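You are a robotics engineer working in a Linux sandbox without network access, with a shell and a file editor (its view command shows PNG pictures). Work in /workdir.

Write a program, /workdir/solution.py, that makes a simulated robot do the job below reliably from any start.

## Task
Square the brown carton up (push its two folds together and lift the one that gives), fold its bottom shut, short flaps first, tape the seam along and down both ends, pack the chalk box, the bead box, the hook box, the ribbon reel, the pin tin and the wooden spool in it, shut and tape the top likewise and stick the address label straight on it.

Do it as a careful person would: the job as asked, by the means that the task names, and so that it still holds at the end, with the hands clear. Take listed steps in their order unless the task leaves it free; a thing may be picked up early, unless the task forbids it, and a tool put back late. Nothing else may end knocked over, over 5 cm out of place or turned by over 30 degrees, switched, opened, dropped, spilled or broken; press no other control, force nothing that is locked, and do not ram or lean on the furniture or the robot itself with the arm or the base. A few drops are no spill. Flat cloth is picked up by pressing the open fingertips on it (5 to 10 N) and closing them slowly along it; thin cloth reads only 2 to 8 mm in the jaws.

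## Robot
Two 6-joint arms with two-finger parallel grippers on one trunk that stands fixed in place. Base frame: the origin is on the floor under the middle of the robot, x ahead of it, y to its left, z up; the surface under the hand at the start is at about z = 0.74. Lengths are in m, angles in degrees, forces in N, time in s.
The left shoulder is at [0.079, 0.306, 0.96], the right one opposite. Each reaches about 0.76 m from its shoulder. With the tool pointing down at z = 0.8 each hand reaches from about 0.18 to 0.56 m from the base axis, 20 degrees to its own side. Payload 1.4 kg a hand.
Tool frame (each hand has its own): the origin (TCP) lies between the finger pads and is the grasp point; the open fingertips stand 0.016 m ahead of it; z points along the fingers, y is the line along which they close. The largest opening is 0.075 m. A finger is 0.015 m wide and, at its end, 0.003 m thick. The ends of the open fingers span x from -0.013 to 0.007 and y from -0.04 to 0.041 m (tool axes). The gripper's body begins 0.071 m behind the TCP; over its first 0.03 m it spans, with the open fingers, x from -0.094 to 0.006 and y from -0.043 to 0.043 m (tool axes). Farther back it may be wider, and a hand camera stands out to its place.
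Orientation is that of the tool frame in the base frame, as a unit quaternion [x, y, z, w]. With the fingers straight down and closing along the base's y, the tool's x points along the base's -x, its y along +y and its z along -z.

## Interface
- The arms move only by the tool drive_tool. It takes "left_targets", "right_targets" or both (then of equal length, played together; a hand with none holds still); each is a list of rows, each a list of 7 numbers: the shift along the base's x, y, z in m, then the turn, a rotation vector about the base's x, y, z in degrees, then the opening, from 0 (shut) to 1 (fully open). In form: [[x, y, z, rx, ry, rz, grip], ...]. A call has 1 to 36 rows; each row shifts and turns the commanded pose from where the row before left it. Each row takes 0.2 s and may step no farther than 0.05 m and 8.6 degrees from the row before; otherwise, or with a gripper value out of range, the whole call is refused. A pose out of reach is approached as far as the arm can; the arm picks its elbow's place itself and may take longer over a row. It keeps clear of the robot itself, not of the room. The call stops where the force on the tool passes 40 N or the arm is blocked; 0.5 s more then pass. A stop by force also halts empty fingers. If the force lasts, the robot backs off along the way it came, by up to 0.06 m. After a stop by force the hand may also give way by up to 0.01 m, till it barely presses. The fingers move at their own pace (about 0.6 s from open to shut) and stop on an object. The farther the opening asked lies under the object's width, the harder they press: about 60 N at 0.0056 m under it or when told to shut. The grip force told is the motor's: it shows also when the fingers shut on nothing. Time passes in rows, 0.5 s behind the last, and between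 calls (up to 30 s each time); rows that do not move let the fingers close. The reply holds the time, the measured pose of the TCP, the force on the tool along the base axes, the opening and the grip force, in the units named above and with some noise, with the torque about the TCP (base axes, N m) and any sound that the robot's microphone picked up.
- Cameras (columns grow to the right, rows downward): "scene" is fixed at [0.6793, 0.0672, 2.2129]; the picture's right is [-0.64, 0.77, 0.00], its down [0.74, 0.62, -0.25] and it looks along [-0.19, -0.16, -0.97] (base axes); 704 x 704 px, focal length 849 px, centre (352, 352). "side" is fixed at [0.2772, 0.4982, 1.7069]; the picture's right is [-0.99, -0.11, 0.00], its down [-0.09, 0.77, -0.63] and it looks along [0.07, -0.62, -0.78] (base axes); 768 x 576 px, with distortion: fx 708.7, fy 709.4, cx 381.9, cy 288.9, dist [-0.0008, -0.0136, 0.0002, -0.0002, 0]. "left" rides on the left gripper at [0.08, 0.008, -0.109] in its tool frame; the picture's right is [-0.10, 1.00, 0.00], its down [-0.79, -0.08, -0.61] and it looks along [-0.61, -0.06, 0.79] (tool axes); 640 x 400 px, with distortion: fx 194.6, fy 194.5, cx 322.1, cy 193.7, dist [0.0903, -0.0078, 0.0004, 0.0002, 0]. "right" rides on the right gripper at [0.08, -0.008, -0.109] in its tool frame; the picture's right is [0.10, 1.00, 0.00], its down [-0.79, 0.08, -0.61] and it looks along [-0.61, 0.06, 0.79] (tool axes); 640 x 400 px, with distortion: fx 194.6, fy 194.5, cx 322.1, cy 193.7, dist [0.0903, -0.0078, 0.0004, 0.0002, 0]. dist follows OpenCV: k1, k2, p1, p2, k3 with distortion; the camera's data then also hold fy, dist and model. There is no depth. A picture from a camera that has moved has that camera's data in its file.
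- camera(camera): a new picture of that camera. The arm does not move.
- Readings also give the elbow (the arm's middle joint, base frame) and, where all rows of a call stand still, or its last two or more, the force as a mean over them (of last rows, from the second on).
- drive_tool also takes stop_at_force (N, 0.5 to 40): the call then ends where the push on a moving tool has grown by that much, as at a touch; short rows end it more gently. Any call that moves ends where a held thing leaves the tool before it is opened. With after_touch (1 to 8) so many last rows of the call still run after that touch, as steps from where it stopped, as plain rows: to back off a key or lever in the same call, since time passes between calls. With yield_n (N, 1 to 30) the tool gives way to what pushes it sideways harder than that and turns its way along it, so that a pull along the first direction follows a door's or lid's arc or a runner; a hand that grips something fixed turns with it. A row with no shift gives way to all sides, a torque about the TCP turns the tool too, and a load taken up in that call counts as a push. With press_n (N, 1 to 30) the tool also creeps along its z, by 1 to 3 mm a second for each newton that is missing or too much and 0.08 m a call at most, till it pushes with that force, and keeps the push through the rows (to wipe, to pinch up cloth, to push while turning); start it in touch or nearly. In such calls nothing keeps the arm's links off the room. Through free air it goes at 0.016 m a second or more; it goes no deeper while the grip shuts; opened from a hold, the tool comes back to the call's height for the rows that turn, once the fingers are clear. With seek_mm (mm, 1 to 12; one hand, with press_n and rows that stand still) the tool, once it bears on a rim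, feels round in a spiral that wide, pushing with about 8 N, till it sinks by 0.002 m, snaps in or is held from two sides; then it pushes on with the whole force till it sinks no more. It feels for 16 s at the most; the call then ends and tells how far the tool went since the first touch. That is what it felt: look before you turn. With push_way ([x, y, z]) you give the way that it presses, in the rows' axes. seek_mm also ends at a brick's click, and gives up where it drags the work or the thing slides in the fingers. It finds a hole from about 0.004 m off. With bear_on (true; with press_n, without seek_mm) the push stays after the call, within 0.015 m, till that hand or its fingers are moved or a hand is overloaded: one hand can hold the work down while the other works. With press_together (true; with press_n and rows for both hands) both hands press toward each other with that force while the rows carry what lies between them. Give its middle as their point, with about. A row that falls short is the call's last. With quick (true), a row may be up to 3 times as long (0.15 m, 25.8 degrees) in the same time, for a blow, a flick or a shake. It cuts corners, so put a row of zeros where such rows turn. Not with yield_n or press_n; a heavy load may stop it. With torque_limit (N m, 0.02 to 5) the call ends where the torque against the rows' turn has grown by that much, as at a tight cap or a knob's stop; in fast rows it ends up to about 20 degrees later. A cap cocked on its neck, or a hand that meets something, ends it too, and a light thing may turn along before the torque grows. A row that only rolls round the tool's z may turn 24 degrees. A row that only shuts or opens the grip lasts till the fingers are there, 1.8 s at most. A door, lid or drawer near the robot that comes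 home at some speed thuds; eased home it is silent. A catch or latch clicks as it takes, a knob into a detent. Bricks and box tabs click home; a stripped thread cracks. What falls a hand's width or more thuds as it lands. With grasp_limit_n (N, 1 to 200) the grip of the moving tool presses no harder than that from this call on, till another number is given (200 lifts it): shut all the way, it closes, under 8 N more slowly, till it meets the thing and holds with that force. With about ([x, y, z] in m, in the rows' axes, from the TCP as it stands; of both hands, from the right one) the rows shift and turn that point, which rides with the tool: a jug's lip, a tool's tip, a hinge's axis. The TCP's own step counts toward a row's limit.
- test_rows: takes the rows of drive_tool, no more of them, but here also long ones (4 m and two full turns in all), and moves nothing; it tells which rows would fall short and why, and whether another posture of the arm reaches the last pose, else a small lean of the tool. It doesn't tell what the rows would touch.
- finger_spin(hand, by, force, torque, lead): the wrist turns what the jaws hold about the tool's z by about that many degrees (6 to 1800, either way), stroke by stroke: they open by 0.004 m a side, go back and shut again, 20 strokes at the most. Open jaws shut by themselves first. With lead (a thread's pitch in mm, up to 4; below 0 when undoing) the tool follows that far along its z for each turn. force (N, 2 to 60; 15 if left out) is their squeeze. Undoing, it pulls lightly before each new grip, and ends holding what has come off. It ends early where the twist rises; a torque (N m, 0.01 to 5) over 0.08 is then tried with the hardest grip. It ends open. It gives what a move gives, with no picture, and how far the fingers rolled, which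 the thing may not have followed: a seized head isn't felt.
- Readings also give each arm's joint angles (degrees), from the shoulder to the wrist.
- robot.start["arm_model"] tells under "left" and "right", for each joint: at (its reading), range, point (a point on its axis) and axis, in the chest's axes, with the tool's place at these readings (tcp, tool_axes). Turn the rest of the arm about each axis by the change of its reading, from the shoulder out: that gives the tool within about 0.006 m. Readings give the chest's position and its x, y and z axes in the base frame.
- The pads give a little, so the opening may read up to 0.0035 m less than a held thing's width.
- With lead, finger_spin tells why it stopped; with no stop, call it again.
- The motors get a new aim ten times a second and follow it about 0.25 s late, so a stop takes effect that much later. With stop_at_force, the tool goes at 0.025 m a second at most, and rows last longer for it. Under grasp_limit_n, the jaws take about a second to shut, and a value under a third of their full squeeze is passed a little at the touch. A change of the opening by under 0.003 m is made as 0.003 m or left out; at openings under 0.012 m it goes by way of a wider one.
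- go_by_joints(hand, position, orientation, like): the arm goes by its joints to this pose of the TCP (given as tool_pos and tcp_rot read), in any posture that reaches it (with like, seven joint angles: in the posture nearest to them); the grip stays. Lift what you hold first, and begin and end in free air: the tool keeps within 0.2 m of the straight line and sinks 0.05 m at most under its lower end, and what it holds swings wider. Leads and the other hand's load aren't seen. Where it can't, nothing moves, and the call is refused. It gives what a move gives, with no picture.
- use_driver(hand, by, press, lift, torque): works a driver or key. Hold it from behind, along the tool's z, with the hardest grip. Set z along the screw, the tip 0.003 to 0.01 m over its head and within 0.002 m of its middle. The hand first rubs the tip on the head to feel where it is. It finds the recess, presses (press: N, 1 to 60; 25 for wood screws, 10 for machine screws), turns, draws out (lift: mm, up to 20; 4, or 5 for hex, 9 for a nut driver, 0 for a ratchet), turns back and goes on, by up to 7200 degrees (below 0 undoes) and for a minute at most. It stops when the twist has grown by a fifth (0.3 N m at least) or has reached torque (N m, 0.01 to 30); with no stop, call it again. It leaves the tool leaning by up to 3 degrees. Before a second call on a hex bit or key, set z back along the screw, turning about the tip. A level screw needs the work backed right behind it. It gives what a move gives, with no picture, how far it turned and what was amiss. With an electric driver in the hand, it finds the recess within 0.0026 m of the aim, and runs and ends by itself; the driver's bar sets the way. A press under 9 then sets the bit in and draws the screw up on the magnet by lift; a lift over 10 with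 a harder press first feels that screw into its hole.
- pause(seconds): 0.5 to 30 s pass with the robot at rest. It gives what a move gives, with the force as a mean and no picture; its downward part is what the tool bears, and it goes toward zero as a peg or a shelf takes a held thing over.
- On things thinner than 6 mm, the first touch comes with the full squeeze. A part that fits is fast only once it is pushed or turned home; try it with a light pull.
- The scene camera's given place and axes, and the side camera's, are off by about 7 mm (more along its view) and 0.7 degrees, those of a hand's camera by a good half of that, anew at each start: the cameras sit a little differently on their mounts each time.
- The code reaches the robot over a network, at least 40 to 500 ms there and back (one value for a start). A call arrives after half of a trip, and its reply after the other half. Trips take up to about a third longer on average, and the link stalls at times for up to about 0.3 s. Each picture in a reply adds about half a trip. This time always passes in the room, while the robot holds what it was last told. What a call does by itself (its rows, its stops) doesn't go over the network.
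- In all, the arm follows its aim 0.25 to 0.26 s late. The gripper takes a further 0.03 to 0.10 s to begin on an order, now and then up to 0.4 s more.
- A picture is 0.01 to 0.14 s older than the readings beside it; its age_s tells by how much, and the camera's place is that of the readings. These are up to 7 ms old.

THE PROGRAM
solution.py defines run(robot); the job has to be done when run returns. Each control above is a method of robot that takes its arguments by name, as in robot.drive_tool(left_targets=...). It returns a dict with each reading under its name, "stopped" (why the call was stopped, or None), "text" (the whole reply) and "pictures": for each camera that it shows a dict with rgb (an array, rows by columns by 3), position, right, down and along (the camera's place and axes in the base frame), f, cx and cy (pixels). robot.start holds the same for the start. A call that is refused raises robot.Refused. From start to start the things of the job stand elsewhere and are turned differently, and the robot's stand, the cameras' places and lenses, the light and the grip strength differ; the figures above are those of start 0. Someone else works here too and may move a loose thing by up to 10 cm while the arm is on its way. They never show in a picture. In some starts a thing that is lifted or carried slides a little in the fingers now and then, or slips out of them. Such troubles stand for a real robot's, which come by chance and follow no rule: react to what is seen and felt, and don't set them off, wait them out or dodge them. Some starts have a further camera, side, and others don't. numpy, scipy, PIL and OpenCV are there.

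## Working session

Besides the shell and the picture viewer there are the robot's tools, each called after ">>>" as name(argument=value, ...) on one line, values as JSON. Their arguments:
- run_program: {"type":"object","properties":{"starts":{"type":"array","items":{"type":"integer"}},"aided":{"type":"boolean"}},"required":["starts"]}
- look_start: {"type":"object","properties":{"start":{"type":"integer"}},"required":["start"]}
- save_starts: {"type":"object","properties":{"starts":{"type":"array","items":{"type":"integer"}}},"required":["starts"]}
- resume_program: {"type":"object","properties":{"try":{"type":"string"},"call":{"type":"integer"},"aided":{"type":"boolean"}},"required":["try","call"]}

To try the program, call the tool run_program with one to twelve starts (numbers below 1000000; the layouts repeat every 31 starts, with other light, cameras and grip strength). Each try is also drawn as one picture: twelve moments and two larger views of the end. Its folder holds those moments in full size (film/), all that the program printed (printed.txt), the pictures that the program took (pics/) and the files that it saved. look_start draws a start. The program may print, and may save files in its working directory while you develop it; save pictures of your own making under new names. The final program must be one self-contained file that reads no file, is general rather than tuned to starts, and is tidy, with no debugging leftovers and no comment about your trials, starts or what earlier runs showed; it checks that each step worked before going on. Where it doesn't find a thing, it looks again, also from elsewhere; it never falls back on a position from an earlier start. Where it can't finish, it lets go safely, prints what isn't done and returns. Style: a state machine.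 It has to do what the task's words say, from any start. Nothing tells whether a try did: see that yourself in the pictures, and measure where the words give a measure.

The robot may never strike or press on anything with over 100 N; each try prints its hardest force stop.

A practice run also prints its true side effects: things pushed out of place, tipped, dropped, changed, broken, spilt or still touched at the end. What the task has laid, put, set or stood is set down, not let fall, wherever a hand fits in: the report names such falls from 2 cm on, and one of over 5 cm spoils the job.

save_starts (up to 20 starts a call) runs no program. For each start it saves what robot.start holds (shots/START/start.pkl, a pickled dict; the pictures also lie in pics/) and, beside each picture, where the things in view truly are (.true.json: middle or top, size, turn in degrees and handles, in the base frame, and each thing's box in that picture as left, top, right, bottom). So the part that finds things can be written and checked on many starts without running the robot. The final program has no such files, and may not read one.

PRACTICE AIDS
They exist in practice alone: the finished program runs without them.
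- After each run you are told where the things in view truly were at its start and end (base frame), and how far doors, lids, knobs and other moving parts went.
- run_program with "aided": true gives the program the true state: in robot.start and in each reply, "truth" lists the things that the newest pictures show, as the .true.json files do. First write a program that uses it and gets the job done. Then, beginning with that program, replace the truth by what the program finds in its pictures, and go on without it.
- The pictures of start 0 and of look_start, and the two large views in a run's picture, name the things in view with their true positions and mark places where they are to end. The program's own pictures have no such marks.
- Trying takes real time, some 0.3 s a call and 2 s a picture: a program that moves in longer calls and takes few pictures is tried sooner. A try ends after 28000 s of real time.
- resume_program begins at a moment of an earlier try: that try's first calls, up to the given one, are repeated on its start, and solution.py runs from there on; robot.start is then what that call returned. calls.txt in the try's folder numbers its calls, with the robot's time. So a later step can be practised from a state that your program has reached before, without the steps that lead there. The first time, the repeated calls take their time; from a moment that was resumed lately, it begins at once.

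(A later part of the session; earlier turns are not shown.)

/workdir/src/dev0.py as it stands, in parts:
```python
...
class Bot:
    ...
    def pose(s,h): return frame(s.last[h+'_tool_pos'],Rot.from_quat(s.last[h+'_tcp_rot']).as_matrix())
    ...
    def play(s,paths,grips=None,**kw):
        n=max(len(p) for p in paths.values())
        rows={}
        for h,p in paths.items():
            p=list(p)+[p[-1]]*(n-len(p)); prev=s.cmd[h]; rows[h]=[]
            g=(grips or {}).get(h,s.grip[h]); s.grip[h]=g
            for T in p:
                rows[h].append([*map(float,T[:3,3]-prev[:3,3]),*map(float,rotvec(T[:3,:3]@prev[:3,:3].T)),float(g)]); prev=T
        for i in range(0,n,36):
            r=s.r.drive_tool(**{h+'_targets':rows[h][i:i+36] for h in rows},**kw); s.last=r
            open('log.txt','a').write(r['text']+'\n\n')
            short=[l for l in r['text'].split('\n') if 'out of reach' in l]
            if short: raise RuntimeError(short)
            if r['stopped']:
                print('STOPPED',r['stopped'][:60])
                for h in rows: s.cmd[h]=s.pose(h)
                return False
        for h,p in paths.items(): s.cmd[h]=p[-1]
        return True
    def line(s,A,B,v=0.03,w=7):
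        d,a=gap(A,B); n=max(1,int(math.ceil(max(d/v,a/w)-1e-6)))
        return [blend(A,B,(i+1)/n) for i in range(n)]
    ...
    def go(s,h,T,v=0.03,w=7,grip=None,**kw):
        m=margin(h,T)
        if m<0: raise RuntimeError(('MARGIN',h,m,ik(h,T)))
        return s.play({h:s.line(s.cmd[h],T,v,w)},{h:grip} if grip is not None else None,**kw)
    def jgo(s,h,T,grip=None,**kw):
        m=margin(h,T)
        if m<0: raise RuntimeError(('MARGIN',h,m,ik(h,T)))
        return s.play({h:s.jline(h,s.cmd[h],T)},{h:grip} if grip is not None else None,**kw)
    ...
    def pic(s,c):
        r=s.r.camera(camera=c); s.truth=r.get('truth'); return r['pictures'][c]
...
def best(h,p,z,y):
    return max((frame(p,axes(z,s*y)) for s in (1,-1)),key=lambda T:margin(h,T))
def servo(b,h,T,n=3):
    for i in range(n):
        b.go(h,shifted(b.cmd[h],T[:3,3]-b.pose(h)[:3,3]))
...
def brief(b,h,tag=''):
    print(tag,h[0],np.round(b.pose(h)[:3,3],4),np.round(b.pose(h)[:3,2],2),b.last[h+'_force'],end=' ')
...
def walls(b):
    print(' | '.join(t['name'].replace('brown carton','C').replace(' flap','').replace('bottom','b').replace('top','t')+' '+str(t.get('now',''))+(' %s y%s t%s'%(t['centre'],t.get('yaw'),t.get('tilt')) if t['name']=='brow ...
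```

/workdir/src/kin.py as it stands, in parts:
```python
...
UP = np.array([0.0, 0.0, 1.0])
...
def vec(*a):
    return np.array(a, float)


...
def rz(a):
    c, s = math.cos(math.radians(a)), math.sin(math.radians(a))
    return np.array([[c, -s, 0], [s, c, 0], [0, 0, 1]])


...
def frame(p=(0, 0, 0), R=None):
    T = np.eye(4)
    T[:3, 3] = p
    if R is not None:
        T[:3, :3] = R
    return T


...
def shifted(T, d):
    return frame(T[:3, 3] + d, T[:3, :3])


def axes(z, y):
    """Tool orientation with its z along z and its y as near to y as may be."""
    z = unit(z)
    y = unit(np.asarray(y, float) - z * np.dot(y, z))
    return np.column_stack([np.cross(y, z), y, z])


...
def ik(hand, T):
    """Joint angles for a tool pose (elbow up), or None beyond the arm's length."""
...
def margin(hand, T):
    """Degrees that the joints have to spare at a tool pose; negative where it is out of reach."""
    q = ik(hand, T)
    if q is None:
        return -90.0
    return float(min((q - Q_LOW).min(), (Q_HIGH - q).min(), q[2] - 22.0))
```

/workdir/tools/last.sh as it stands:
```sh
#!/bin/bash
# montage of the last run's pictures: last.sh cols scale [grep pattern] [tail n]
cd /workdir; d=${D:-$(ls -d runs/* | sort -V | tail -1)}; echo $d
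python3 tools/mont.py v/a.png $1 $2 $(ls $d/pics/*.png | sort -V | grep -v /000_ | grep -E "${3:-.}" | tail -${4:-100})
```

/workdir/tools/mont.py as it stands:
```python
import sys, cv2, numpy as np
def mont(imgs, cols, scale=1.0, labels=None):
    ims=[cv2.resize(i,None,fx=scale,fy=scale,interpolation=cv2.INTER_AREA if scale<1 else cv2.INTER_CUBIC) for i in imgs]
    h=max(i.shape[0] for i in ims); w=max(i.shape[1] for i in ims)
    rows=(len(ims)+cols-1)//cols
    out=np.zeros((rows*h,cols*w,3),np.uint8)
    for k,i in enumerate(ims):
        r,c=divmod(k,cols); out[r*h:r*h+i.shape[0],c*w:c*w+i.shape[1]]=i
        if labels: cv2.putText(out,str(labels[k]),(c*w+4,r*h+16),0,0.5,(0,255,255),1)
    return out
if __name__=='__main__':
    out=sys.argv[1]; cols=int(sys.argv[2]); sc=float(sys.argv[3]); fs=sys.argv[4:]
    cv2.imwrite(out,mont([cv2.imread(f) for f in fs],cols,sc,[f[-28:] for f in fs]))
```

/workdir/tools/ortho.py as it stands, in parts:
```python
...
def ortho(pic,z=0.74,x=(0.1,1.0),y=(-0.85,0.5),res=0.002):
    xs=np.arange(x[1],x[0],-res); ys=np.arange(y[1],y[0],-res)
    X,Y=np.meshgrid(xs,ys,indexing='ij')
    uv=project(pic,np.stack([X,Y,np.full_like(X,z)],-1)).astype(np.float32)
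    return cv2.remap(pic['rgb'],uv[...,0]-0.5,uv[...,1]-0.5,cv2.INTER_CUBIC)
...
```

>>> resume_program(try="015_start16", call=7, aided=true)

```text
start 16: the program ran to its end; ended at 31 s after 15 calls; force stops 0; side effects: np carton left bottom is still touched; picture: runs/016_start16/film.png
truly, at the start (base frame, m): brown carton middle [0.431, -0.122, 0.742], turned -86.0 degrees; chalk box middle [0.266, 0.022, 0.752], turned -166.0 degrees; brown carton inside top [0.387, -0.125, 0.818], turned -86.0 degrees; bead box middle [0.279, 0.111, 0.757], turned 15.0 degrees; hook box middle [0.496, 0.079, 0.75], turned 34.0 degrees; ribbon reel middle [0.31, 0.235, 0.754], turned 18.0 degrees; pin tin middle [0.382, 0.17, 0.753], turned -86.0 degrees; wooden spool middle [0.418, 0.228, 0.76], turned -174.0 degrees; address label middle [0.594, 0.14, 0.815], turned -86.0 degrees; brown carton left bottom flap middle [0.344, -0.093, 0.748], turned to 0.0 degrees (shut 90.0, open 0.0); brown carton front bottom flap middle [0.343, -0.128, 0.742], turned to 0.0 degrees (shut 90.0, open 0.0); spool rod middle [0.377, 0.305, 0.794], turned -86.0 degrees; brown carton left wall middle [0.429, -0.087, 0.748], turned to 2.0 degrees (shut 90.0, open 0.0); brown carton back bottom flap middle [0.353, -0.278, 0.751], turned to 0.0 degrees (shut 90.0, open 0.0); cone holder middle [0.284, 0.294, 0.757], turned -86.0 degrees; spool rod middle [0.418, 0.308, 0.794], turned -86.0 degrees
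truly, at the end (base frame, m): brown carton middle [0.432, -0.124, 0.742], turned -86.0 degrees; chalk box middle [0.266, 0.022, 0.752], turned -166.0 degrees; brown carton inside top [0.388, -0.127, 0.818], turned -86.0 degrees; bead box middle [0.279, 0.111, 0.757], turned 15.0 degrees; hook box middle [0.496, 0.079, 0.75], turned 34.0 degrees; ribbon reel middle [0.31, 0.235, 0.754], turned 18.0 degrees; pin tin middle [0.382, 0.17, 0.753], turned -86.0 degrees; wooden spool middle [0.418, 0.228, 0.76], turned -174.0 degrees; address label middle [0.594, 0.14, 0.815], turned -86.0 degrees; brown carton front bottom flap middle [0.344, -0.13, 0.742], turned to -0.0 degrees (shut 90.0, open 0.0); brown carton left bottom flap middle [0.345, -0.095, 0.748], turned to 0.4 degrees (shut 90.0, open 0.0); brown carton left wall middle [0.43, -0.089, 0.748], turned to 2.0 degrees (shut 90.0, open 0.0); brown carton right wall middle [0.445, -0.309, 0.744], turned to 2.0 degrees (shut 90.0, open 0.0); brown carton back wall middle [0.443, -0.273, 0.751], turned to 178.0 degrees (shut 90.0, open 0.0); brown carton back bottom flap middle [0.354, -0.28, 0.751], turned to 0.0 degrees (shut 90.0, open 0.0); brown carton right bottom flap middle [0.361, -0.314, 0.744], turned to -0.0 degrees (shut 90.0, open 0.0)
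truly, parts that move: brown carton left bottom flap turns from 90 (shut) to 0 (open) degrees: 0 at the start, 0 to 0.4 on the way, 0.4 at the end; brown carton front bottom flap turns from 90 (shut) to 0 (open) degrees: 0 at the start, 0 to 0 on the way, -0 at the end; brown carton left wall turns from 90 (shut) to 0 (open) degrees: 2 at the start, 2 to 2 on the way, 2 at the end; brown carton back bottom flap turns from 90 (shut) to 0 (open) degrees: 0 at the start, 0 to 0 on the way, 0 at the end; brown carton back wall turns from 90 (shut) to 0 (open) degrees: 178 at the start, 178 to 178 on the way, 178 at the end; brown carton back top flap turns from 90 (shut) to 0 (open) degrees: 0 at the start, 0 to 0 on the way, 0 at the end; brown carton front top flap turns from 90 (shut) to 0 (open) degrees: 0 at the start, 0 to 0 on the way, 0 at the end; brown carton right bottom flap turns from 90 (shut) to 0 (open) degrees: -0 at the start, -0 to -0 on the way, -0 at the end
 l [ 0.3595 -0.1639  0.7749] [ 0.34 -0.21 -0.92] [-0.4, 0.6, 5.2]  l [ 0.3588 -0.1649  0.7741] [ 0.33 -0.2  -0.92] [-2.6, 4.3, 7.0] 
 l [ 0.3581 -0.1658  0.7738] [ 0.32 -0.19 -0.93] [-3.6, 5.9, 7.9] 
 l [ 0.3587 -0.168   0.7739] [ 0.32 -0.19 -0.93] [-0.9, 4.4, 8.4] 
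 l [ 0.3586 -0.1678  0.7726] [ 0.32 -0.19 -0.93] [-2.1, 3.3, 14.9] 
STOPPED stopped in row 3 (right hand): the force on the tool changed
 r [ 0.4507 -0.4125  0.7562] [ 0.09  0.19 -0.98] [-0.9, 0.7, 0.7] 
 r [ 0.4504 -0.4074  0.7563] [ 0.09  0.18 -0.98] [0.9, -3.1, 2.0] 
C  [0.432, -0.124, 0.742] y-86.0 t0 | C front b -0.0 | C left b 0.4 | C left wall 2.0 | C back b 0.0 | C right b -0.0 | C back wall 178.0
 r [ 0.4501 -0.4008  0.7652] [ 0.08  0.19 -0.98] [0.6, -1.1, -0.5]  l [ 0.3589 -0.1681  0.7752] [ 0.33 -0.19 -0.93] [-1.2, 1.1, 5.8] 
C  [0.432, -0.124, 0.742] y-86.0 t0 | C front b -0.0 | C left b 0.4 | C left wall 2.0 | C right b -0.0 | C back wall 178.0 | C back b 0.0
 r [ 0.4501 -0.3984  0.7773] [ 0.08  0.19 -0.98] [0.6, 0.3, -1.0]  l [ 0.3589 -0.1682  0.7752] [ 0.33 -0.19 -0.93] [-0.6, 1.1, 3.9] 
C  [0.432, -0.124, 0.742] y-86.0 t0 | C front b -0.0 | C left b 0.4 | C left wall 2.0 | C back wall 178.0 | C right b -0.0 | C back b 0.0
 r [ 0.4493 -0.3958  0.7897] [ 0.08  0.19 -0.98] [0.1, -0.1, -1.7]  l [ 0.3589 -0.1682  0.7752] [ 0.33 -0.19 -0.93] [-0.7, 0.5, 5.6] 
C  [0.432, -0.124, 0.742] y-86.0 t0 | C front b -0.0 | C left b 0.4 | C left wall 2.0 | C back wall 178.0 | C back b 0.0 | C right b -0.0
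```

```bash
cd /workdir; tools/last.sh 2 1 left 5
```

```text
runs/016_start16
```

View /workdir/v/a.png

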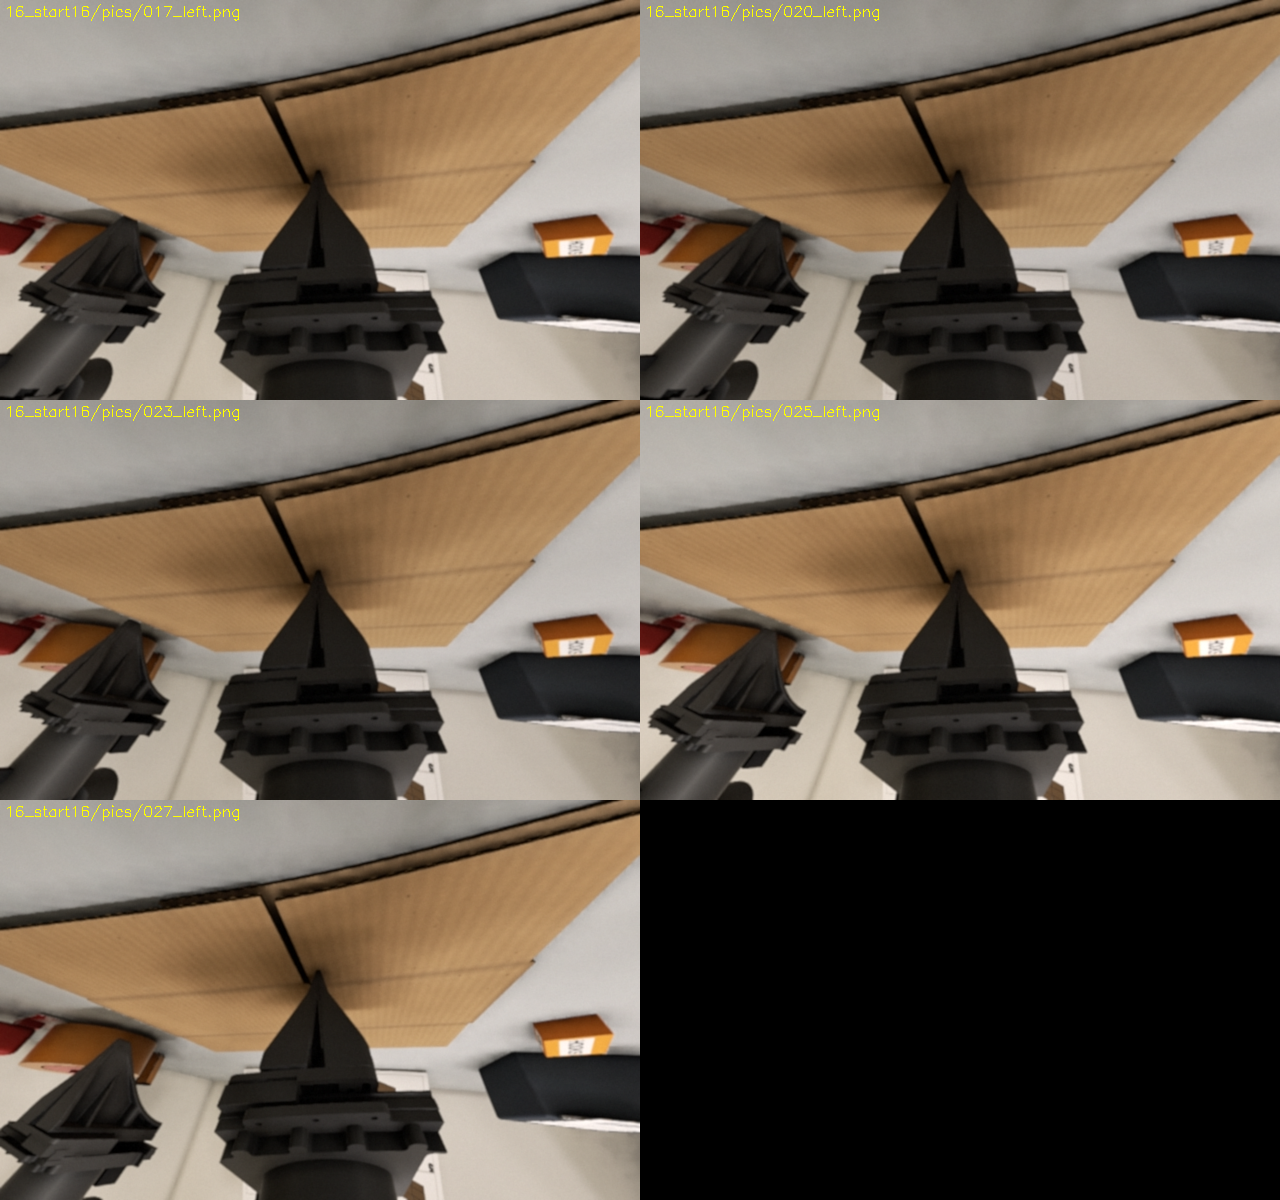

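```bash
cd /workdir
cat > solution.py <<'E'
import sys; sys.path.insert(0,'/workdir/src')
from dev0 import *
def run(robot):
    b=Bot(robot)
    c=vec(0.431,-0.122,0.74); e=rz(-86)@vec(1,0,0); f=np.cross(UP,e)
    b.go('right',shifted(b.cmd['right'],0.12*UP),grip=0.4)
    p=40; z=f*math.cos(math.radians(p))-UP*math.sin(math.radians(p))
    cands=[]
    for s in (1,-1):
        R=axes(z,s*UP); tip=vec(0,-s*0.0165,0.016)
        T=frame(c+0.15*e-0.14*f+0.03*UP-R@tip,R); cands.append((margin('right',T),s,T)); print(s,margin('right',T),ik('right',T))
    m,s,T=max(cands,key=lambda t:t[0])
    b.jgo('right',shifted(T,0.05*UP)); b.go('right',T)
    b.go('right',shifted(b.cmd['right'],-0.05*UP),v=0.003,stop_at_force=4); brief(b,'right'); print()
    b.go('left',shifted(b.cmd['left'],-0.008*UP),v=0.003); brief(b,'left'); print()
    b.pic('right'); walls(b)
    b.go('right',shifted(b.cmd['right'],0.02*f+0.002*UP),v=0.004); brief(b,'right'); print()
    b.pic('right'); walls(b)
E
python3 - <<'E'
import sys; sys.path.insert(0,'/workdir/src')
from dev0 import *
c=vec(0.431,-0.122,0.74); e=rz(-86)@vec(1,0,0); f=np.cross(UP,e)
for p in (30,40,50,60):
  for yaw in (0,30,-30,60):
    z=rz(yaw)@f*math.cos(math.radians(p))-UP*math.sin(math.radians(p))
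    for s in (1,-1):
        R=axes(z,s*UP); tip=vec(0,-s*0.0165,0.016)
        T=frame(c+0.15*e-0.14*f+0.0*UP-R@tip,R); print(p,yaw,s,round(margin('right',T)),np.round(ik('right',T)))
E
```

```text
30 0 1 -59 [ -20.   93.  177. -147.   21.   77.]
30 0 -1 -57 [  30.   91.  177. -145.  -22.  -76.]
30 30 1 10 [-36.  43. 165. -60.  54.  37.]
30 30 -1 -46 [ -17.   88.  179. -134.   42. -122.]
30 -30 1 -43 [  27.   86.  179. -131.  -44.  123.]
30 -30 -1 10 [ 44.  42. 165. -57. -55. -36.]
30 60 1 29 [-32.  41. 136.  14.  59. -12.]
30 60 -1 -44 [-35.  38. 155.   3.  59. 162.]
40 0 1 -20 [ -16.   59.  180. -108.   16.   77.]
40 0 -1 -18 [  26.   58.  180. -106.  -17.  -75.]
40 30 1 10 [-29.  31. 165. -43.  43.  38.]
40 30 -1 -12 [  -9.   57.  182. -100.   31. -121.]
40 -30 1 -9 [ 18.  55. 182. -97. -32. 122.]
40 -30 -1 11 [ 38.  30. 164. -42. -44. -37.]
40 60 1 36 [-27.  34. 139.   9.  50.  -2.]
40 60 -1 -59 [-28.  27. 160.  -5.  50. 177.]
50 0 1 -1 [-13.  26. 176. -61.  11.  77.]
50 0 -1 -1 [ 22.  26. 176. -60. -12. -76.]
50 30 1 14 [-23.  22. 161. -28.  33.  40.]
50 30 -1 -4 [  -1.   24.  179.  -57.   22. -119.]
50 -30 1 -3 [ 11.  24. 178. -56. -23. 120.]
50 -30 -1 14 [ 32.  22. 161. -27. -33. -39.]
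50 60 1 34 [-22.  28. 141.   8.  40.   5.]
50 60 -1 -54 [ -20.   19.  163.   -6.   40. -172.]
60 0 1 7 [-10.  13. 168. -31.   7.  78.]
60 0 -1 7 [ 19.  13. 168. -30.  -8. -77.]
60 30 1 19 [-17.  17. 156. -13.  23.  43.]
60 30 -1 2 [   5.   11.  171.  -29.   14. -116.]
60 -30 1 1 [  5.  11. 171. -28. -15. 117.]
60 -30 -1 19 [ 26.  17. 156. -13. -23. -43.]
60 60 1 34 [-16.  24. 141.   9.  29.  12.]
60 60 -1 -44 [ -10.   13.  162.   -3.   29. -162.]
```

```bash
cd /workdir; python3 - <<'E'
s=open('solution.py').read()
s=s.replace("p=40; z=f*math","p=42; z=rz(25)@f*math").replace("c+0.15*e","c+0.17*e").replace("; print(s,margin('right',T),ik('right',T))","")
open('solution.py','w').write(s)
E
```

```text
(no output)
```

>>> resume_program(try="015_start16", call=7, aided=true)

```text
start 16: the program crashed; ended at 23 s after 4 calls; force stops 0; side effects: np carton left bottom is still touched; picture: runs/017_start16/film.png
truly, at the start (base frame, m): brown carton middle [0.431, -0.122, 0.742], turned -86.0 degrees; chalk box middle [0.266, 0.022, 0.752], turned -166.0 degrees; brown carton inside top [0.387, -0.125, 0.818], turned -86.0 degrees; bead box middle [0.279, 0.111, 0.757], turned 15.0 degrees; hook box middle [0.496, 0.079, 0.75], turned 34.0 degrees; ribbon reel middle [0.31, 0.235, 0.754], turned 18.0 degrees; pin tin middle [0.382, 0.17, 0.753], turned -86.0 degrees; wooden spool middle [0.418, 0.228, 0.76], turned -174.0 degrees; address label middle [0.594, 0.14, 0.815], turned -86.0 degrees; brown carton left bottom flap middle [0.344, -0.093, 0.748], turned to 0.0 degrees (shut 90.0, open 0.0); brown carton front bottom flap middle [0.343, -0.128, 0.742], turned to 0.0 degrees (shut 90.0, open 0.0); spool rod middle [0.377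, 0.305, 0.794], turned -86.0 degrees; brown carton left wall middle [0.429, -0.087, 0.748], turned to 2.0 degrees (shut 90.0, open 0.0); brown carton back bottom flap middle [0.353, -0.278, 0.751], turned to 0.0 degrees (shut 90.0, open 0.0); cone holder middle [0.284, 0.294, 0.757], turned -86.0 degrees; spool rod middle [0.418, 0.308, 0.794], turned -86.0 degrees
truly, at the end (base frame, m): brown carton middle [0.431, -0.122, 0.742], turned -86.0 degrees; chalk box middle [0.266, 0.022, 0.752], turned -166.0 degrees; brown carton inside top [0.387, -0.125, 0.818], turned -86.0 degrees; bead box middle [0.279, 0.111, 0.757], turned 15.0 degrees; hook box middle [0.496, 0.079, 0.75], turned 34.0 degrees; ribbon reel middle [0.31, 0.235, 0.754], turned 18.0 degrees; pin tin middle [0.382, 0.17, 0.753], turned -86.0 degrees; wooden spool middle [0.418, 0.228, 0.76], turned -174.0 degrees; address label middle [0.594, 0.14, 0.815], turned -86.0 degrees; brown carton front bottom flap middle [0.343, -0.128, 0.742], turned to -0.0 degrees (shut 90.0, open 0.0); brown carton back bottom flap middle [0.353, -0.278, 0.751], turned to 0.0 degrees (shut 90.0, open 0.0); brown carton left bottom flap middle [0.344, -0.093, 0.748], turned to 0.4 degrees (shut 90.0, open 0.0); brown carton right bottom flap middle [0.36, -0.313, 0.744], turned to -0.0 degrees (shut 90.0, open 0.0); brown carton left wall middle [0.429, -0.087, 0.748], turned to 2.0 degrees (shut 90.0, open 0.0); brown carton back wall middle [0.442, -0.272, 0.751], turned to 178.0 degrees (shut 90.0, open 0.0); brown carton front top flap middle [0.52, -0.116, 0.742], turned to -0.0 degrees (shut 90.0, open 0.0)
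truly, parts that move: brown carton left bottom flap turns from 90 (shut) to 0 (open) degrees: 0 at the start, 0 to 0.4 on the way, 0.4 at the end; brown carton front bottom flap turns from 90 (shut) to 0 (open) degrees: 0 at the start, 0 to 0 on the way, -0 at the end; brown carton left wall turns from 90 (shut) to 0 (open) degrees: 2 at the start, 2 to 2 on the way, 2 at the end; brown carton back bottom flap turns from 90 (shut) to 0 (open) degrees: 0 at the start, 0 to 0 on the way, 0 at the end; brown carton right wall turns from 90 (shut) to 0 (open) degrees: 2 at the start, 2 to 2 on the way, 2 at the end; brown carton right bottom flap turns from 90 (shut) to 0 (open) degrees: -0 at the start, -0 to -0 on the way, -0 at the end; brown carton back wall turns from 90 (shut) to 0 (open) degrees: 178 at the start, 178 to 178 on the way, 178 at the end; brown carton front top flap turns from 90 (shut) to 0 (open) degrees: 0 at the start, 0 to 0 on the way, -0 at the end
Traceback (most recent call last):
  File "solution.py", line 14, in run
    b.go('right',shifted(b.cmd['right'],-0.05*UP),v=0.003,stop_at_force=4); brief(b,'right'); print()
    ~~~~^^^^^^^^^^^^^^^^^^^^^^^^^^^^^^^^^^^^^^^^^^^^^^^^^^^^^^^^^^^^^^^^^^
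  File "/workdir/src/dev0.py", line 43, in go
    return s.play({h:s.line(s.cmd[h],T,v,w)},{h:grip} if grip is not None else None,**kw)
           ~~~~~~^^^^^^^^^^^^^^^^^^^^^^^^^^^^^^^^^^^^^^^^^^^^^^^^^^^^^^^^^^^^^^^^^^^^^^^^
  File "/workdir/src/dev0.py", line 24, in play
    if short: raise RuntimeError(short)
              ^^^^^^^^^^^^^^^^^^^^^^^^^
RuntimeError: ["right hand out of reach, approached as far as the arm can: row 4 (row 4: the arm would meet the robot's body; short by 0.003 m and 0.0 degrees)"]
```

```bash
cd /workdir; tools/last.sh 2 1 right 2
```

```text
runs/017_start16ls: cannot access 'runs/017_start16/pics/*.png': No such file or directory
Traceback (most recent call last):
  File "/workdir/tools/mont.py", line 13, in <module>
    cv2.imwrite(out,mont([cv2.imread(f) for f in fs],cols,sc,[f[-28:] for f in fs]))
                    ~~~~^^^^^^^^^^^^^^^^^^^^^^^^^^^^^^^^^^^^^^^^^^^^^^^^^^^^^^^^^^^
  File "/workdir/tools/mont.py", line 4, in mont
    h=max(i.shape[0] for i in ims); w=max(i.shape[1] for i in ims)
ValueError: max() iterable argument is empty
```

View /workdir/v/a.png

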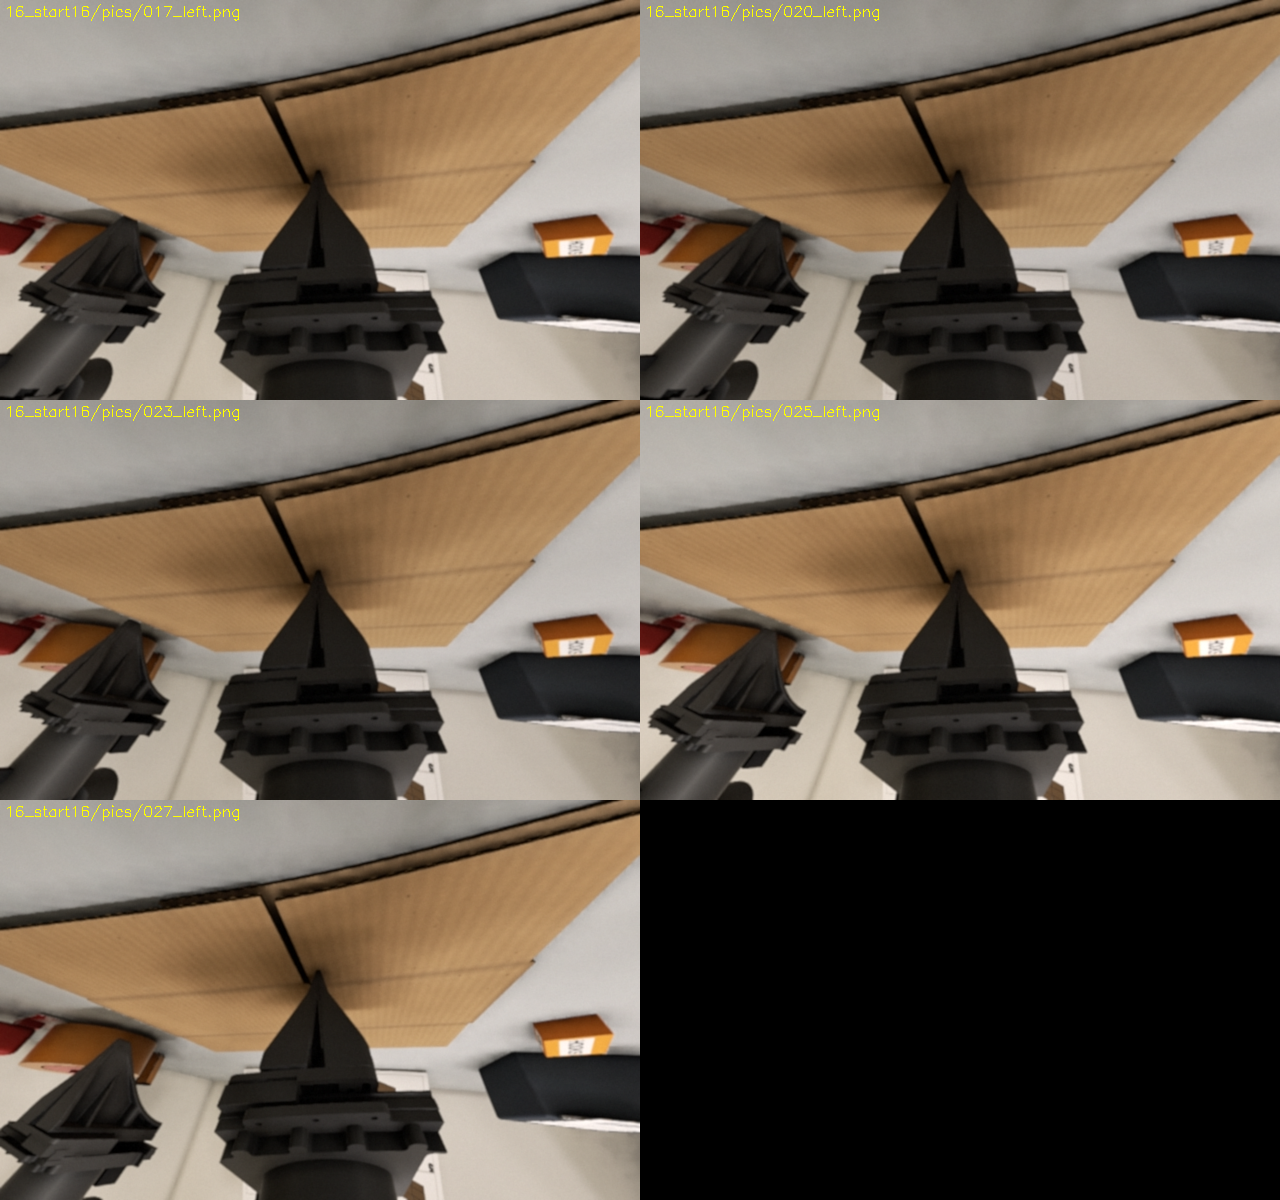

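```bash
cd /workdir; sed -i 's|^cd /workdir;|cd /workdir; rm -f v/a.png;|' tools/last.sh
cat tools/tab.py; python3 - <<'E'
import pickle,cv2,sys,json,numpy as np,glob
sys.path.insert(0,'tools')
from ortho import *
ims=[]
for s in range(31):
    st=pickle.load(open(f'shots/{s}/start.pkl','rb'))
    o=ortho(st['pictures']['scene'],res=0.004,x=(0.0,0.95),y=(-0.85,0.5))[...,::-1].copy()
    for yy in (0.3,-0.3):
        cv2.circle(o,(int((0.5-yy)/0.004),int((0.95-0.06)/0.004)),int(0.6/0.004),(0,255,0) if yy>0 else (0,0,255),1)
    cv2.line(o,(125,0),(125,240),(255,255,0),1); cv2.line(o,(0,int(0.55/0.004)),(340,int(0.55/0.004)),(255,255,0),1)
    ims.append(o)
cv2.imwrite('v/a.png',mont(ims[:16],4,1,list(range(16))))
cv2.imwrite('v/b.png',mont(ims[16:],4,1,list(range(16,31))))
E
```

```text
import json,pickle,glob,numpy as np
names=set()
for s in range(31):
    st=pickle.load(open(f'shots/{s}/start.pkl','rb'))
    T={}
    for f in glob.glob(f'shots/{s}/pics/*.true.json'):
        for t in json.load(open(f))['things']: T[t['name']]=t; names.add(t['name'])
    c=T.get('brown carton'); l=T.get('address label')
    print(s, 'side' in st['pictures'], 'carton',c and (c['centre'],c['size'],c['yaw']), 'label', l and (l['centre'],l['yaw']), 'L',st['left_tool_pos'],'R',st['right_tool_pos'], 'cam',st['pictures']['scene']['position'], st['pictures']['scene']['f'])
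    for n,t in T.items():
        if 'tape' in n or 'gun' in n: print('    ',t)
print(names)
```

View /workdir/v/a.png

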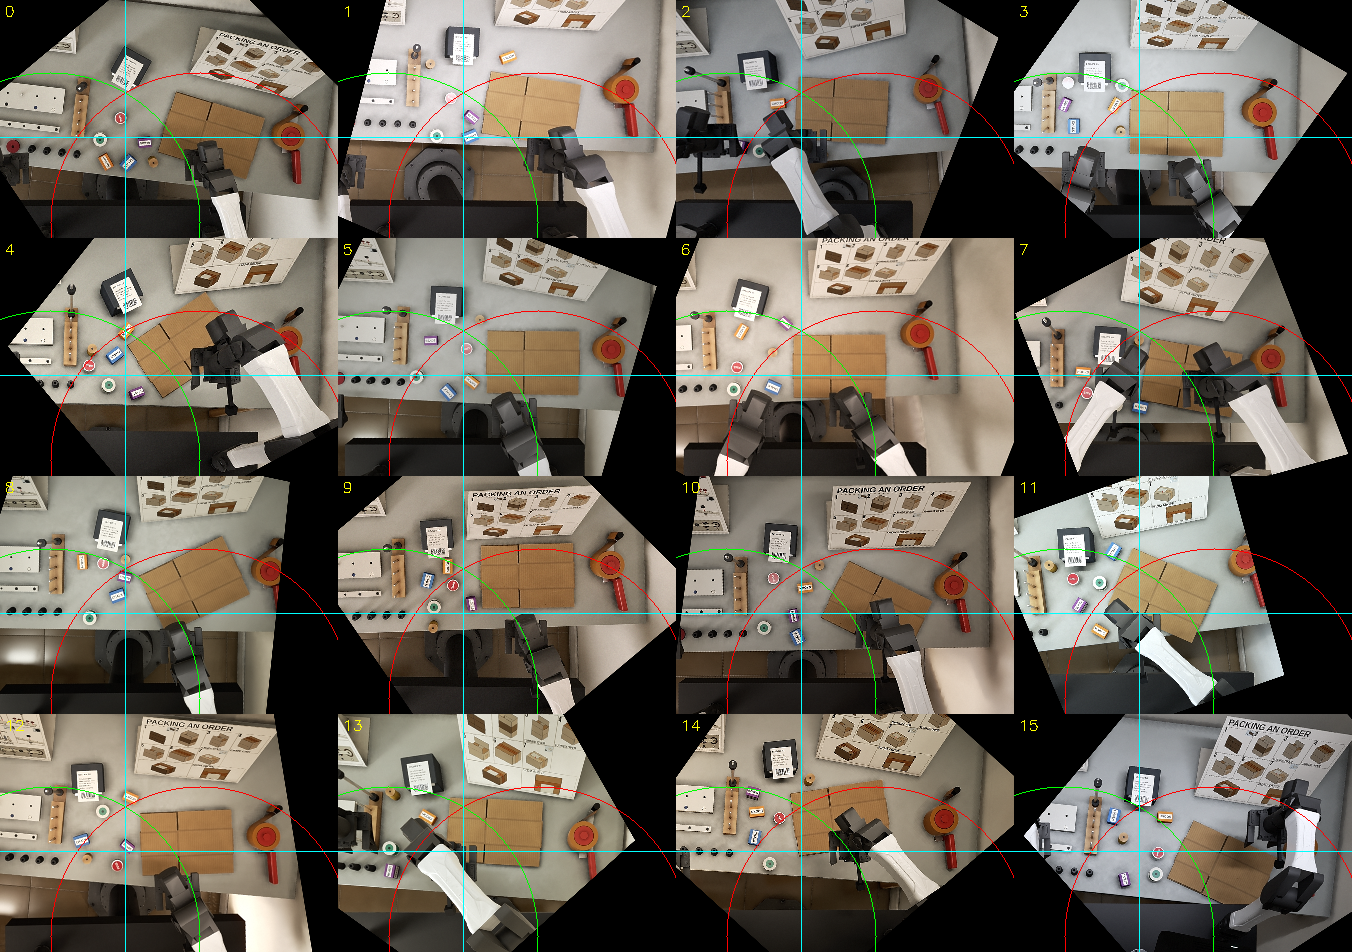

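View /workdir/v/b.png

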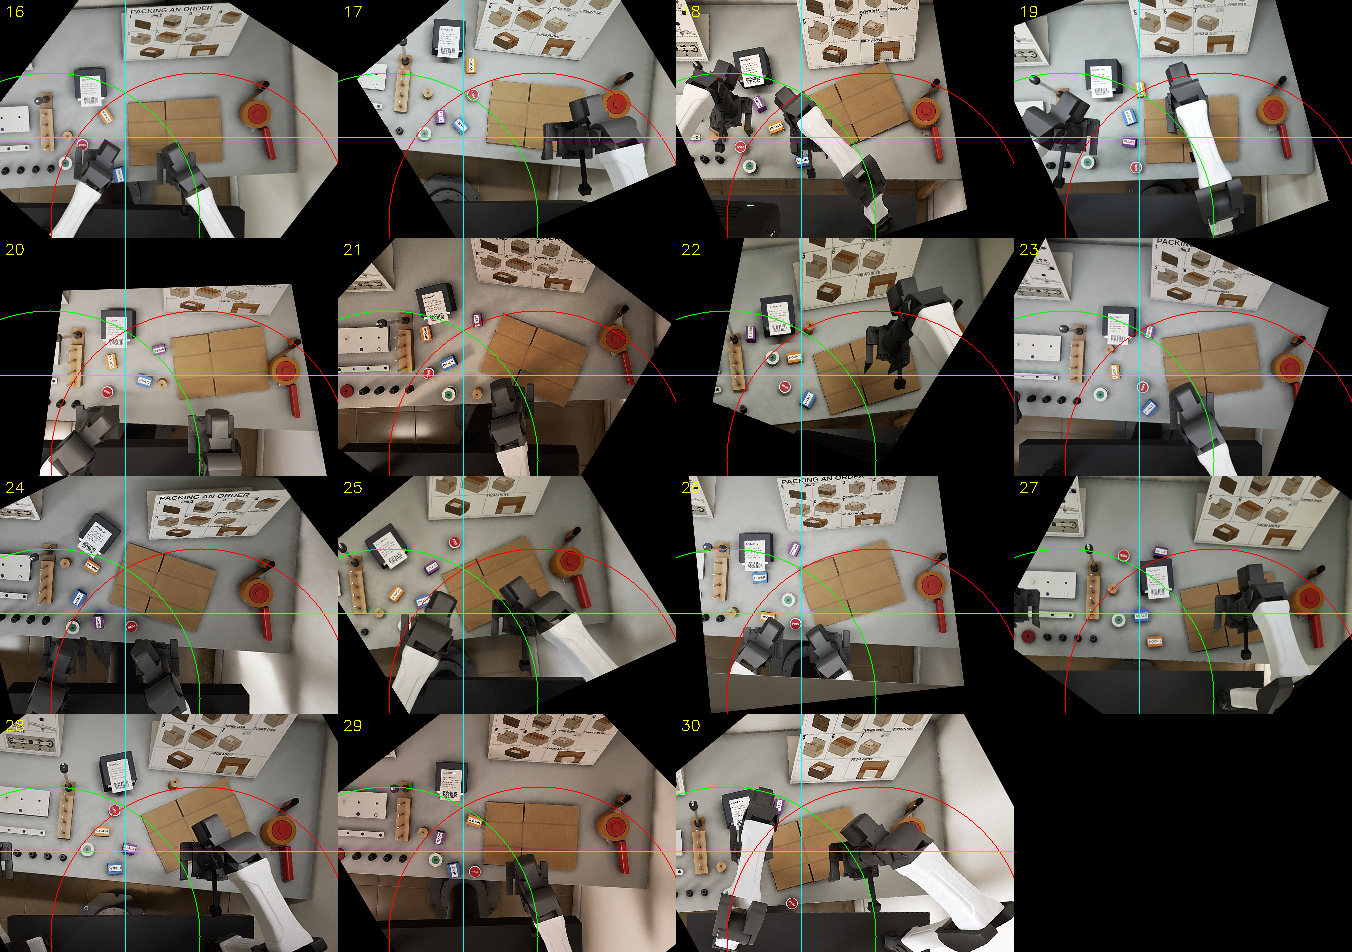

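```bash
cd /workdir; cat > solution.py <<'E'
import sys; sys.path.insert(0,'/workdir/src')
from dev0 import *
def run(robot):
    b=Bot(robot)
    c=vec(0.431,-0.122,0.74); e=rz(-86)@vec(1,0,0); f=np.cross(UP,e)
    b.go('right',shifted(b.cmd['right'],0.10*UP),grip=0)
    b.go('left',shifted(b.cmd['left'],0.03*UP)); b.go('left',shifted(b.cmd['left'],-0.135*e+0.06*f))
    b.go('left',shifted(b.cmd['left'],-0.05*UP),v=0.003,stop_at_force=4); brief(b,'left'); print()
    p=70; z=f*math.cos(math.radians(p))-UP*math.sin(math.radians(p))
    T=best('right',c+0.14*e-0.145*f+0.04*UP,z,f)
    b.jgo('right',shifted(T,0.05*UP)); b.go('right',T)
    b.go('right',shifted(b.cmd['right'],-0.05*UP),v=0.003,stop_at_force=4); brief(b,'right'); print()
    b.go('left',shifted(b.cmd['left'],-0.008*UP),v=0.003); brief(b,'left'); print()
    b.go('right',shifted(b.cmd['right'],0.018*f+0.003*UP),v=0.004); brief(b,'right'); print()
    b.pic('right'); walls(b)
    for d in ((0.004,0.015),(0.006,0.015),(0.01,0.015)):
        b.go('right',shifted(b.cmd['right'],d[0]*f+d[1]*UP),v=0.004); brief(b,'right'); print()
        b.pic('right'); walls(b)
E
```

```text
(no output)
```

>>> resume_program(try="015_start16", call=7, aided=true)

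```text
start 16: the program ran to its end; ended at 40 s after 16 calls; force stops 0; side effects: np carton left is still touched; picture: runs/018_start16/film.png
truly, at the start (base frame, m): brown carton middle [0.431, -0.122, 0.742], turned -86.0 degrees; chalk box middle [0.266, 0.022, 0.752], turned -166.0 degrees; brown carton inside top [0.387, -0.125, 0.818], turned -86.0 degrees; bead box middle [0.279, 0.111, 0.757], turned 15.0 degrees; hook box middle [0.496, 0.079, 0.75], turned 34.0 degrees; ribbon reel middle [0.31, 0.235, 0.754], turned 18.0 degrees; pin tin middle [0.382, 0.17, 0.753], turned -86.0 degrees; wooden spool middle [0.418, 0.228, 0.76], turned -174.0 degrees; address label middle [0.594, 0.14, 0.815], turned -86.0 degrees; brown carton left bottom flap middle [0.344, -0.093, 0.748], turned to 0.0 degrees (shut 90.0, open 0.0); brown carton front bottom flap middle [0.343, -0.128, 0.742], turned to 0.0 degrees (shut 90.0, open 0.0); spool rod middle [0.377, 0.305, 0.794], turned -86.0 degrees; brown carton left wall middle [0.429, -0.087, 0.748], turned to 2.0 degrees (shut 90.0, open 0.0); brown carton back bottom flap middle [0.353, -0.278, 0.751], turned to 0.0 degrees (shut 90.0, open 0.0); cone holder middle [0.284, 0.294, 0.757], turned -86.0 degrees; spool rod middle [0.418, 0.308, 0.794], turned -86.0 degrees
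truly, at the end (base frame, m): brown carton middle [0.434, -0.123, 0.742], turned -85.0 degrees; chalk box middle [0.266, 0.022, 0.752], turned -166.0 degrees; brown carton inside top [0.389, -0.127, 0.818], turned -85.0 degrees; bead box middle [0.279, 0.111, 0.757], turned 15.0 degrees; hook box middle [0.496, 0.079, 0.75], turned 34.0 degrees; ribbon reel middle [0.31, 0.235, 0.754], turned 18.0 degrees; pin tin middle [0.382, 0.17, 0.753], turned -86.0 degrees; wooden spool middle [0.418, 0.228, 0.76], turned -174.0 degrees; address label middle [0.594, 0.14, 0.815], turned -86.0 degrees; brown carton back bottom flap middle [0.358, -0.28, 0.752], turned to -1.0 degrees (shut 90.0, open 0.0); brown carton left wall middle [0.431, -0.088, 0.748], turned to 2.0 degrees (shut 90.0, open 0.0); brown carton left bottom flap middle [0.346, -0.095, 0.748], turned to 0.2 degrees (shut 90.0, open 0.0); brown carton left top flap middle [0.516, -0.081, 0.748], turned to 0.0 degrees (shut 90.0, open 0.0); brown carton back wall middle [0.447, -0.272, 0.751], turned to 178.0 degrees (shut 90.0, open 0.0); brown carton front bottom flap middle [0.345, -0.131, 0.742], turned to 0.0 degrees (shut 90.0, open 0.0); brown carton front top flap middle [0.522, -0.115, 0.742], turned to 0.0 degrees (shut 90.0, open 0.0)
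truly, parts that move: brown carton left bottom flap turns from 90 (shut) to 0 (open) degrees: 0 at the start, 0 to 0.4 on the way, 0.2 at the end; brown carton front bottom flap turns from 90 (shut) to 0 (open) degrees: 0 at the start, 0 to 0 on the way, 0 at the end; brown carton left wall turns from 90 (shut) to 0 (open) degrees: 2 at the start, 2 to 2 on the way, 2 at the end; brown carton back bottom flap turns from 90 (shut) to 0 (open) degrees: 0 at the start, -1 to 0.5 on the way, -1 at the end; brown carton right wall turns from 90 (shut) to 0 (open) degrees: 2 at the start, 2 to 2 on the way, 2 at the end; brown carton right bottom flap turns from 90 (shut) to 0 (open) degrees: -0 at the start, -0.1 to -0 on the way, -0.1 at the end; brown carton back wall turns from 90 (shut) to 0 (open) degrees: 178 at the start, 178 to 178 on the way, 178 at the end; brown carton left top flap turns from 90 (shut) to 0 (open) degrees: 0 at the start, 0 to 0 on the way, 0 at the end
STOPPED stopped in row 15 (left hand): the force on the tool changed
 l [ 0.4119 -0.0241  0.7706] [ 0.34 -0.21 -0.92] [0.1, 0.9, 4.0] 
STOPPED stopped in row 7 (right hand): the force on the tool changed
 r [ 0.2947 -0.2714  0.7626] [ 0.34  0.02 -0.94] [-0.7, 0.9, 3.2] 
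 l [ 0.4115 -0.0235  0.7686] [ 0.34 -0.2  -0.92] [-3.5, 2.6, 10.9] 
 r [ 0.3102 -0.272   0.7636] [ 0.33  0.02 -0.94] [-2.0, 0.1, 0.9] 
C  [0.432, -0.122, 0.742] y-86.0 t0 | C back b 0.5 | C left wall 2.0 | C left b 0.2 | C left t 0.0 | C back wall 178.0 | C front b 0.0 | C front t 0.0
 r [ 0.3161 -0.272   0.7792] [ 0.34  0.02 -0.94] [0.7, 0.5, -1.4] 
C  [0.434, -0.123, 0.742] y-85.0 t0 | C back b -1.0 | C left wall 2.0 | C left b 0.2 | C left t 0.0 | C back wall 178.0 | C front b 0.0 | C front t 0.0
 r [ 0.3234 -0.2702  0.795 ] [ 0.34  0.02 -0.94] [-0.2, 0.4, -1.0] 
C  [0.434, -0.123, 0.742] y-85.0 t0 | C back b -1.0 | C left wall 2.0 | C left b 0.2 | C left t 0.0 | C back wall 178.0 | C front b 0.0 | C front t 0.0
 r [ 0.3338 -0.2686  0.8102] [ 0.34  0.02 -0.94] [0.7, -0.3, -1.8] 
C  [0.434, -0.123, 0.742] y-85.0 t0 | C back b -1.0 | C left wall 2.0 | C left b 0.2 | C left t 0.0 | C back wall 178.0 | C front b 0.0 | C front t 0.0
```

```bash
cd /workdir; tools/last.sh 2 0.8 right 4
```

```text
runs/018_start16
```

View /workdir/v/a.png

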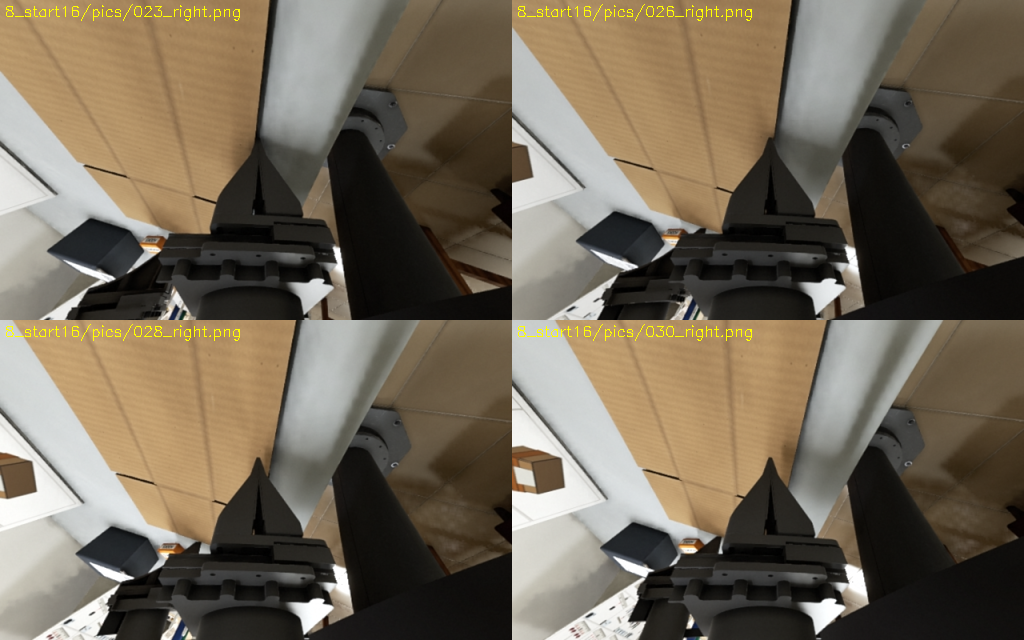

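```bash
cd /workdir; cat >> src/dev0.py <<'E'
def aim(az,pitch): return rz(az)@vec(math.cos(math.radians(pitch)),0,-math.sin(math.radians(pitch)))
def lowfinger(h,p,z,w=0.075):
    """pose with fingers closing in the vertical plane, the lower fingertip at p"""
    c=[]
    for s in (1,-1):
        R=axes(z,s*UP); c.append(frame(p-R@vec(0,-s*(w/2+0.0015),0.016),R))
    return max(c,key=lambda T:margin(h,T))
def touch(b,h,d=None,f=4):
    b.go(h,shifted(b.cmd[h],-0.05*UP if d is None else d),v=0.003,stop_at_force=f); brief(b,h,'touch'); print(); return b.pose(h)
def mv(b,h,d,v=0.005,**kw):
    b.go(h,shifted(b.cmd[h],d),v=v,**kw); brief(b,h); print()
E
sed -i "s/print('STOPPED',r\['stopped'\]\[:60\])/print('STOP',r['stopped'][:28],r['stopped'][33:60] if 'changed' not in r['stopped'] else '',end=' ')/" src/dev0.py
cat > solution.py <<'E'
import sys; sys.path.insert(0,'/workdir/src')
from dev0 import *
def run(robot):
    b=Bot(robot)
    c=vec(0.431,-0.122,0.74); e=rz(-86)@vec(1,0,0); f=np.cross(UP,e)
    b.go('right',shifted(b.cmd['right'],0.10*UP),grip=1)
    b.go('left',shifted(b.cmd['left'],0.08*UP),grip=1)
    TR=lowfinger('right',c+0.285*e-0.07*f+0.03*UP,aim(80,42))
    TL=lowfinger('left',c+0.02*e-0.143*f+0.03*UP,aim(-15,42))
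    print(margin('right',TR),margin('left',TL))
    b.jgo('right',shifted(TR,0.05*UP)); b.go('right',TR); PR=touch(b,'right')
    b.jgo('left',shifted(TL,0.05*UP)); b.go('left',TL); PL=touch(b,'left')
    b.pic('left')
    mv(b,'left',0.012*UP); servo(b,'left',shifted(PL,0.0075*UP),2); brief(b,'left'); print()
    mv(b,'left',0.024*f,v=0.004); b.pic('left'); walls(b)
    touch(b,'left',-0.02*UP+0.01*f); b.pic('left'); walls(b); b.pic('right')
E
```

```text
(no output)
```

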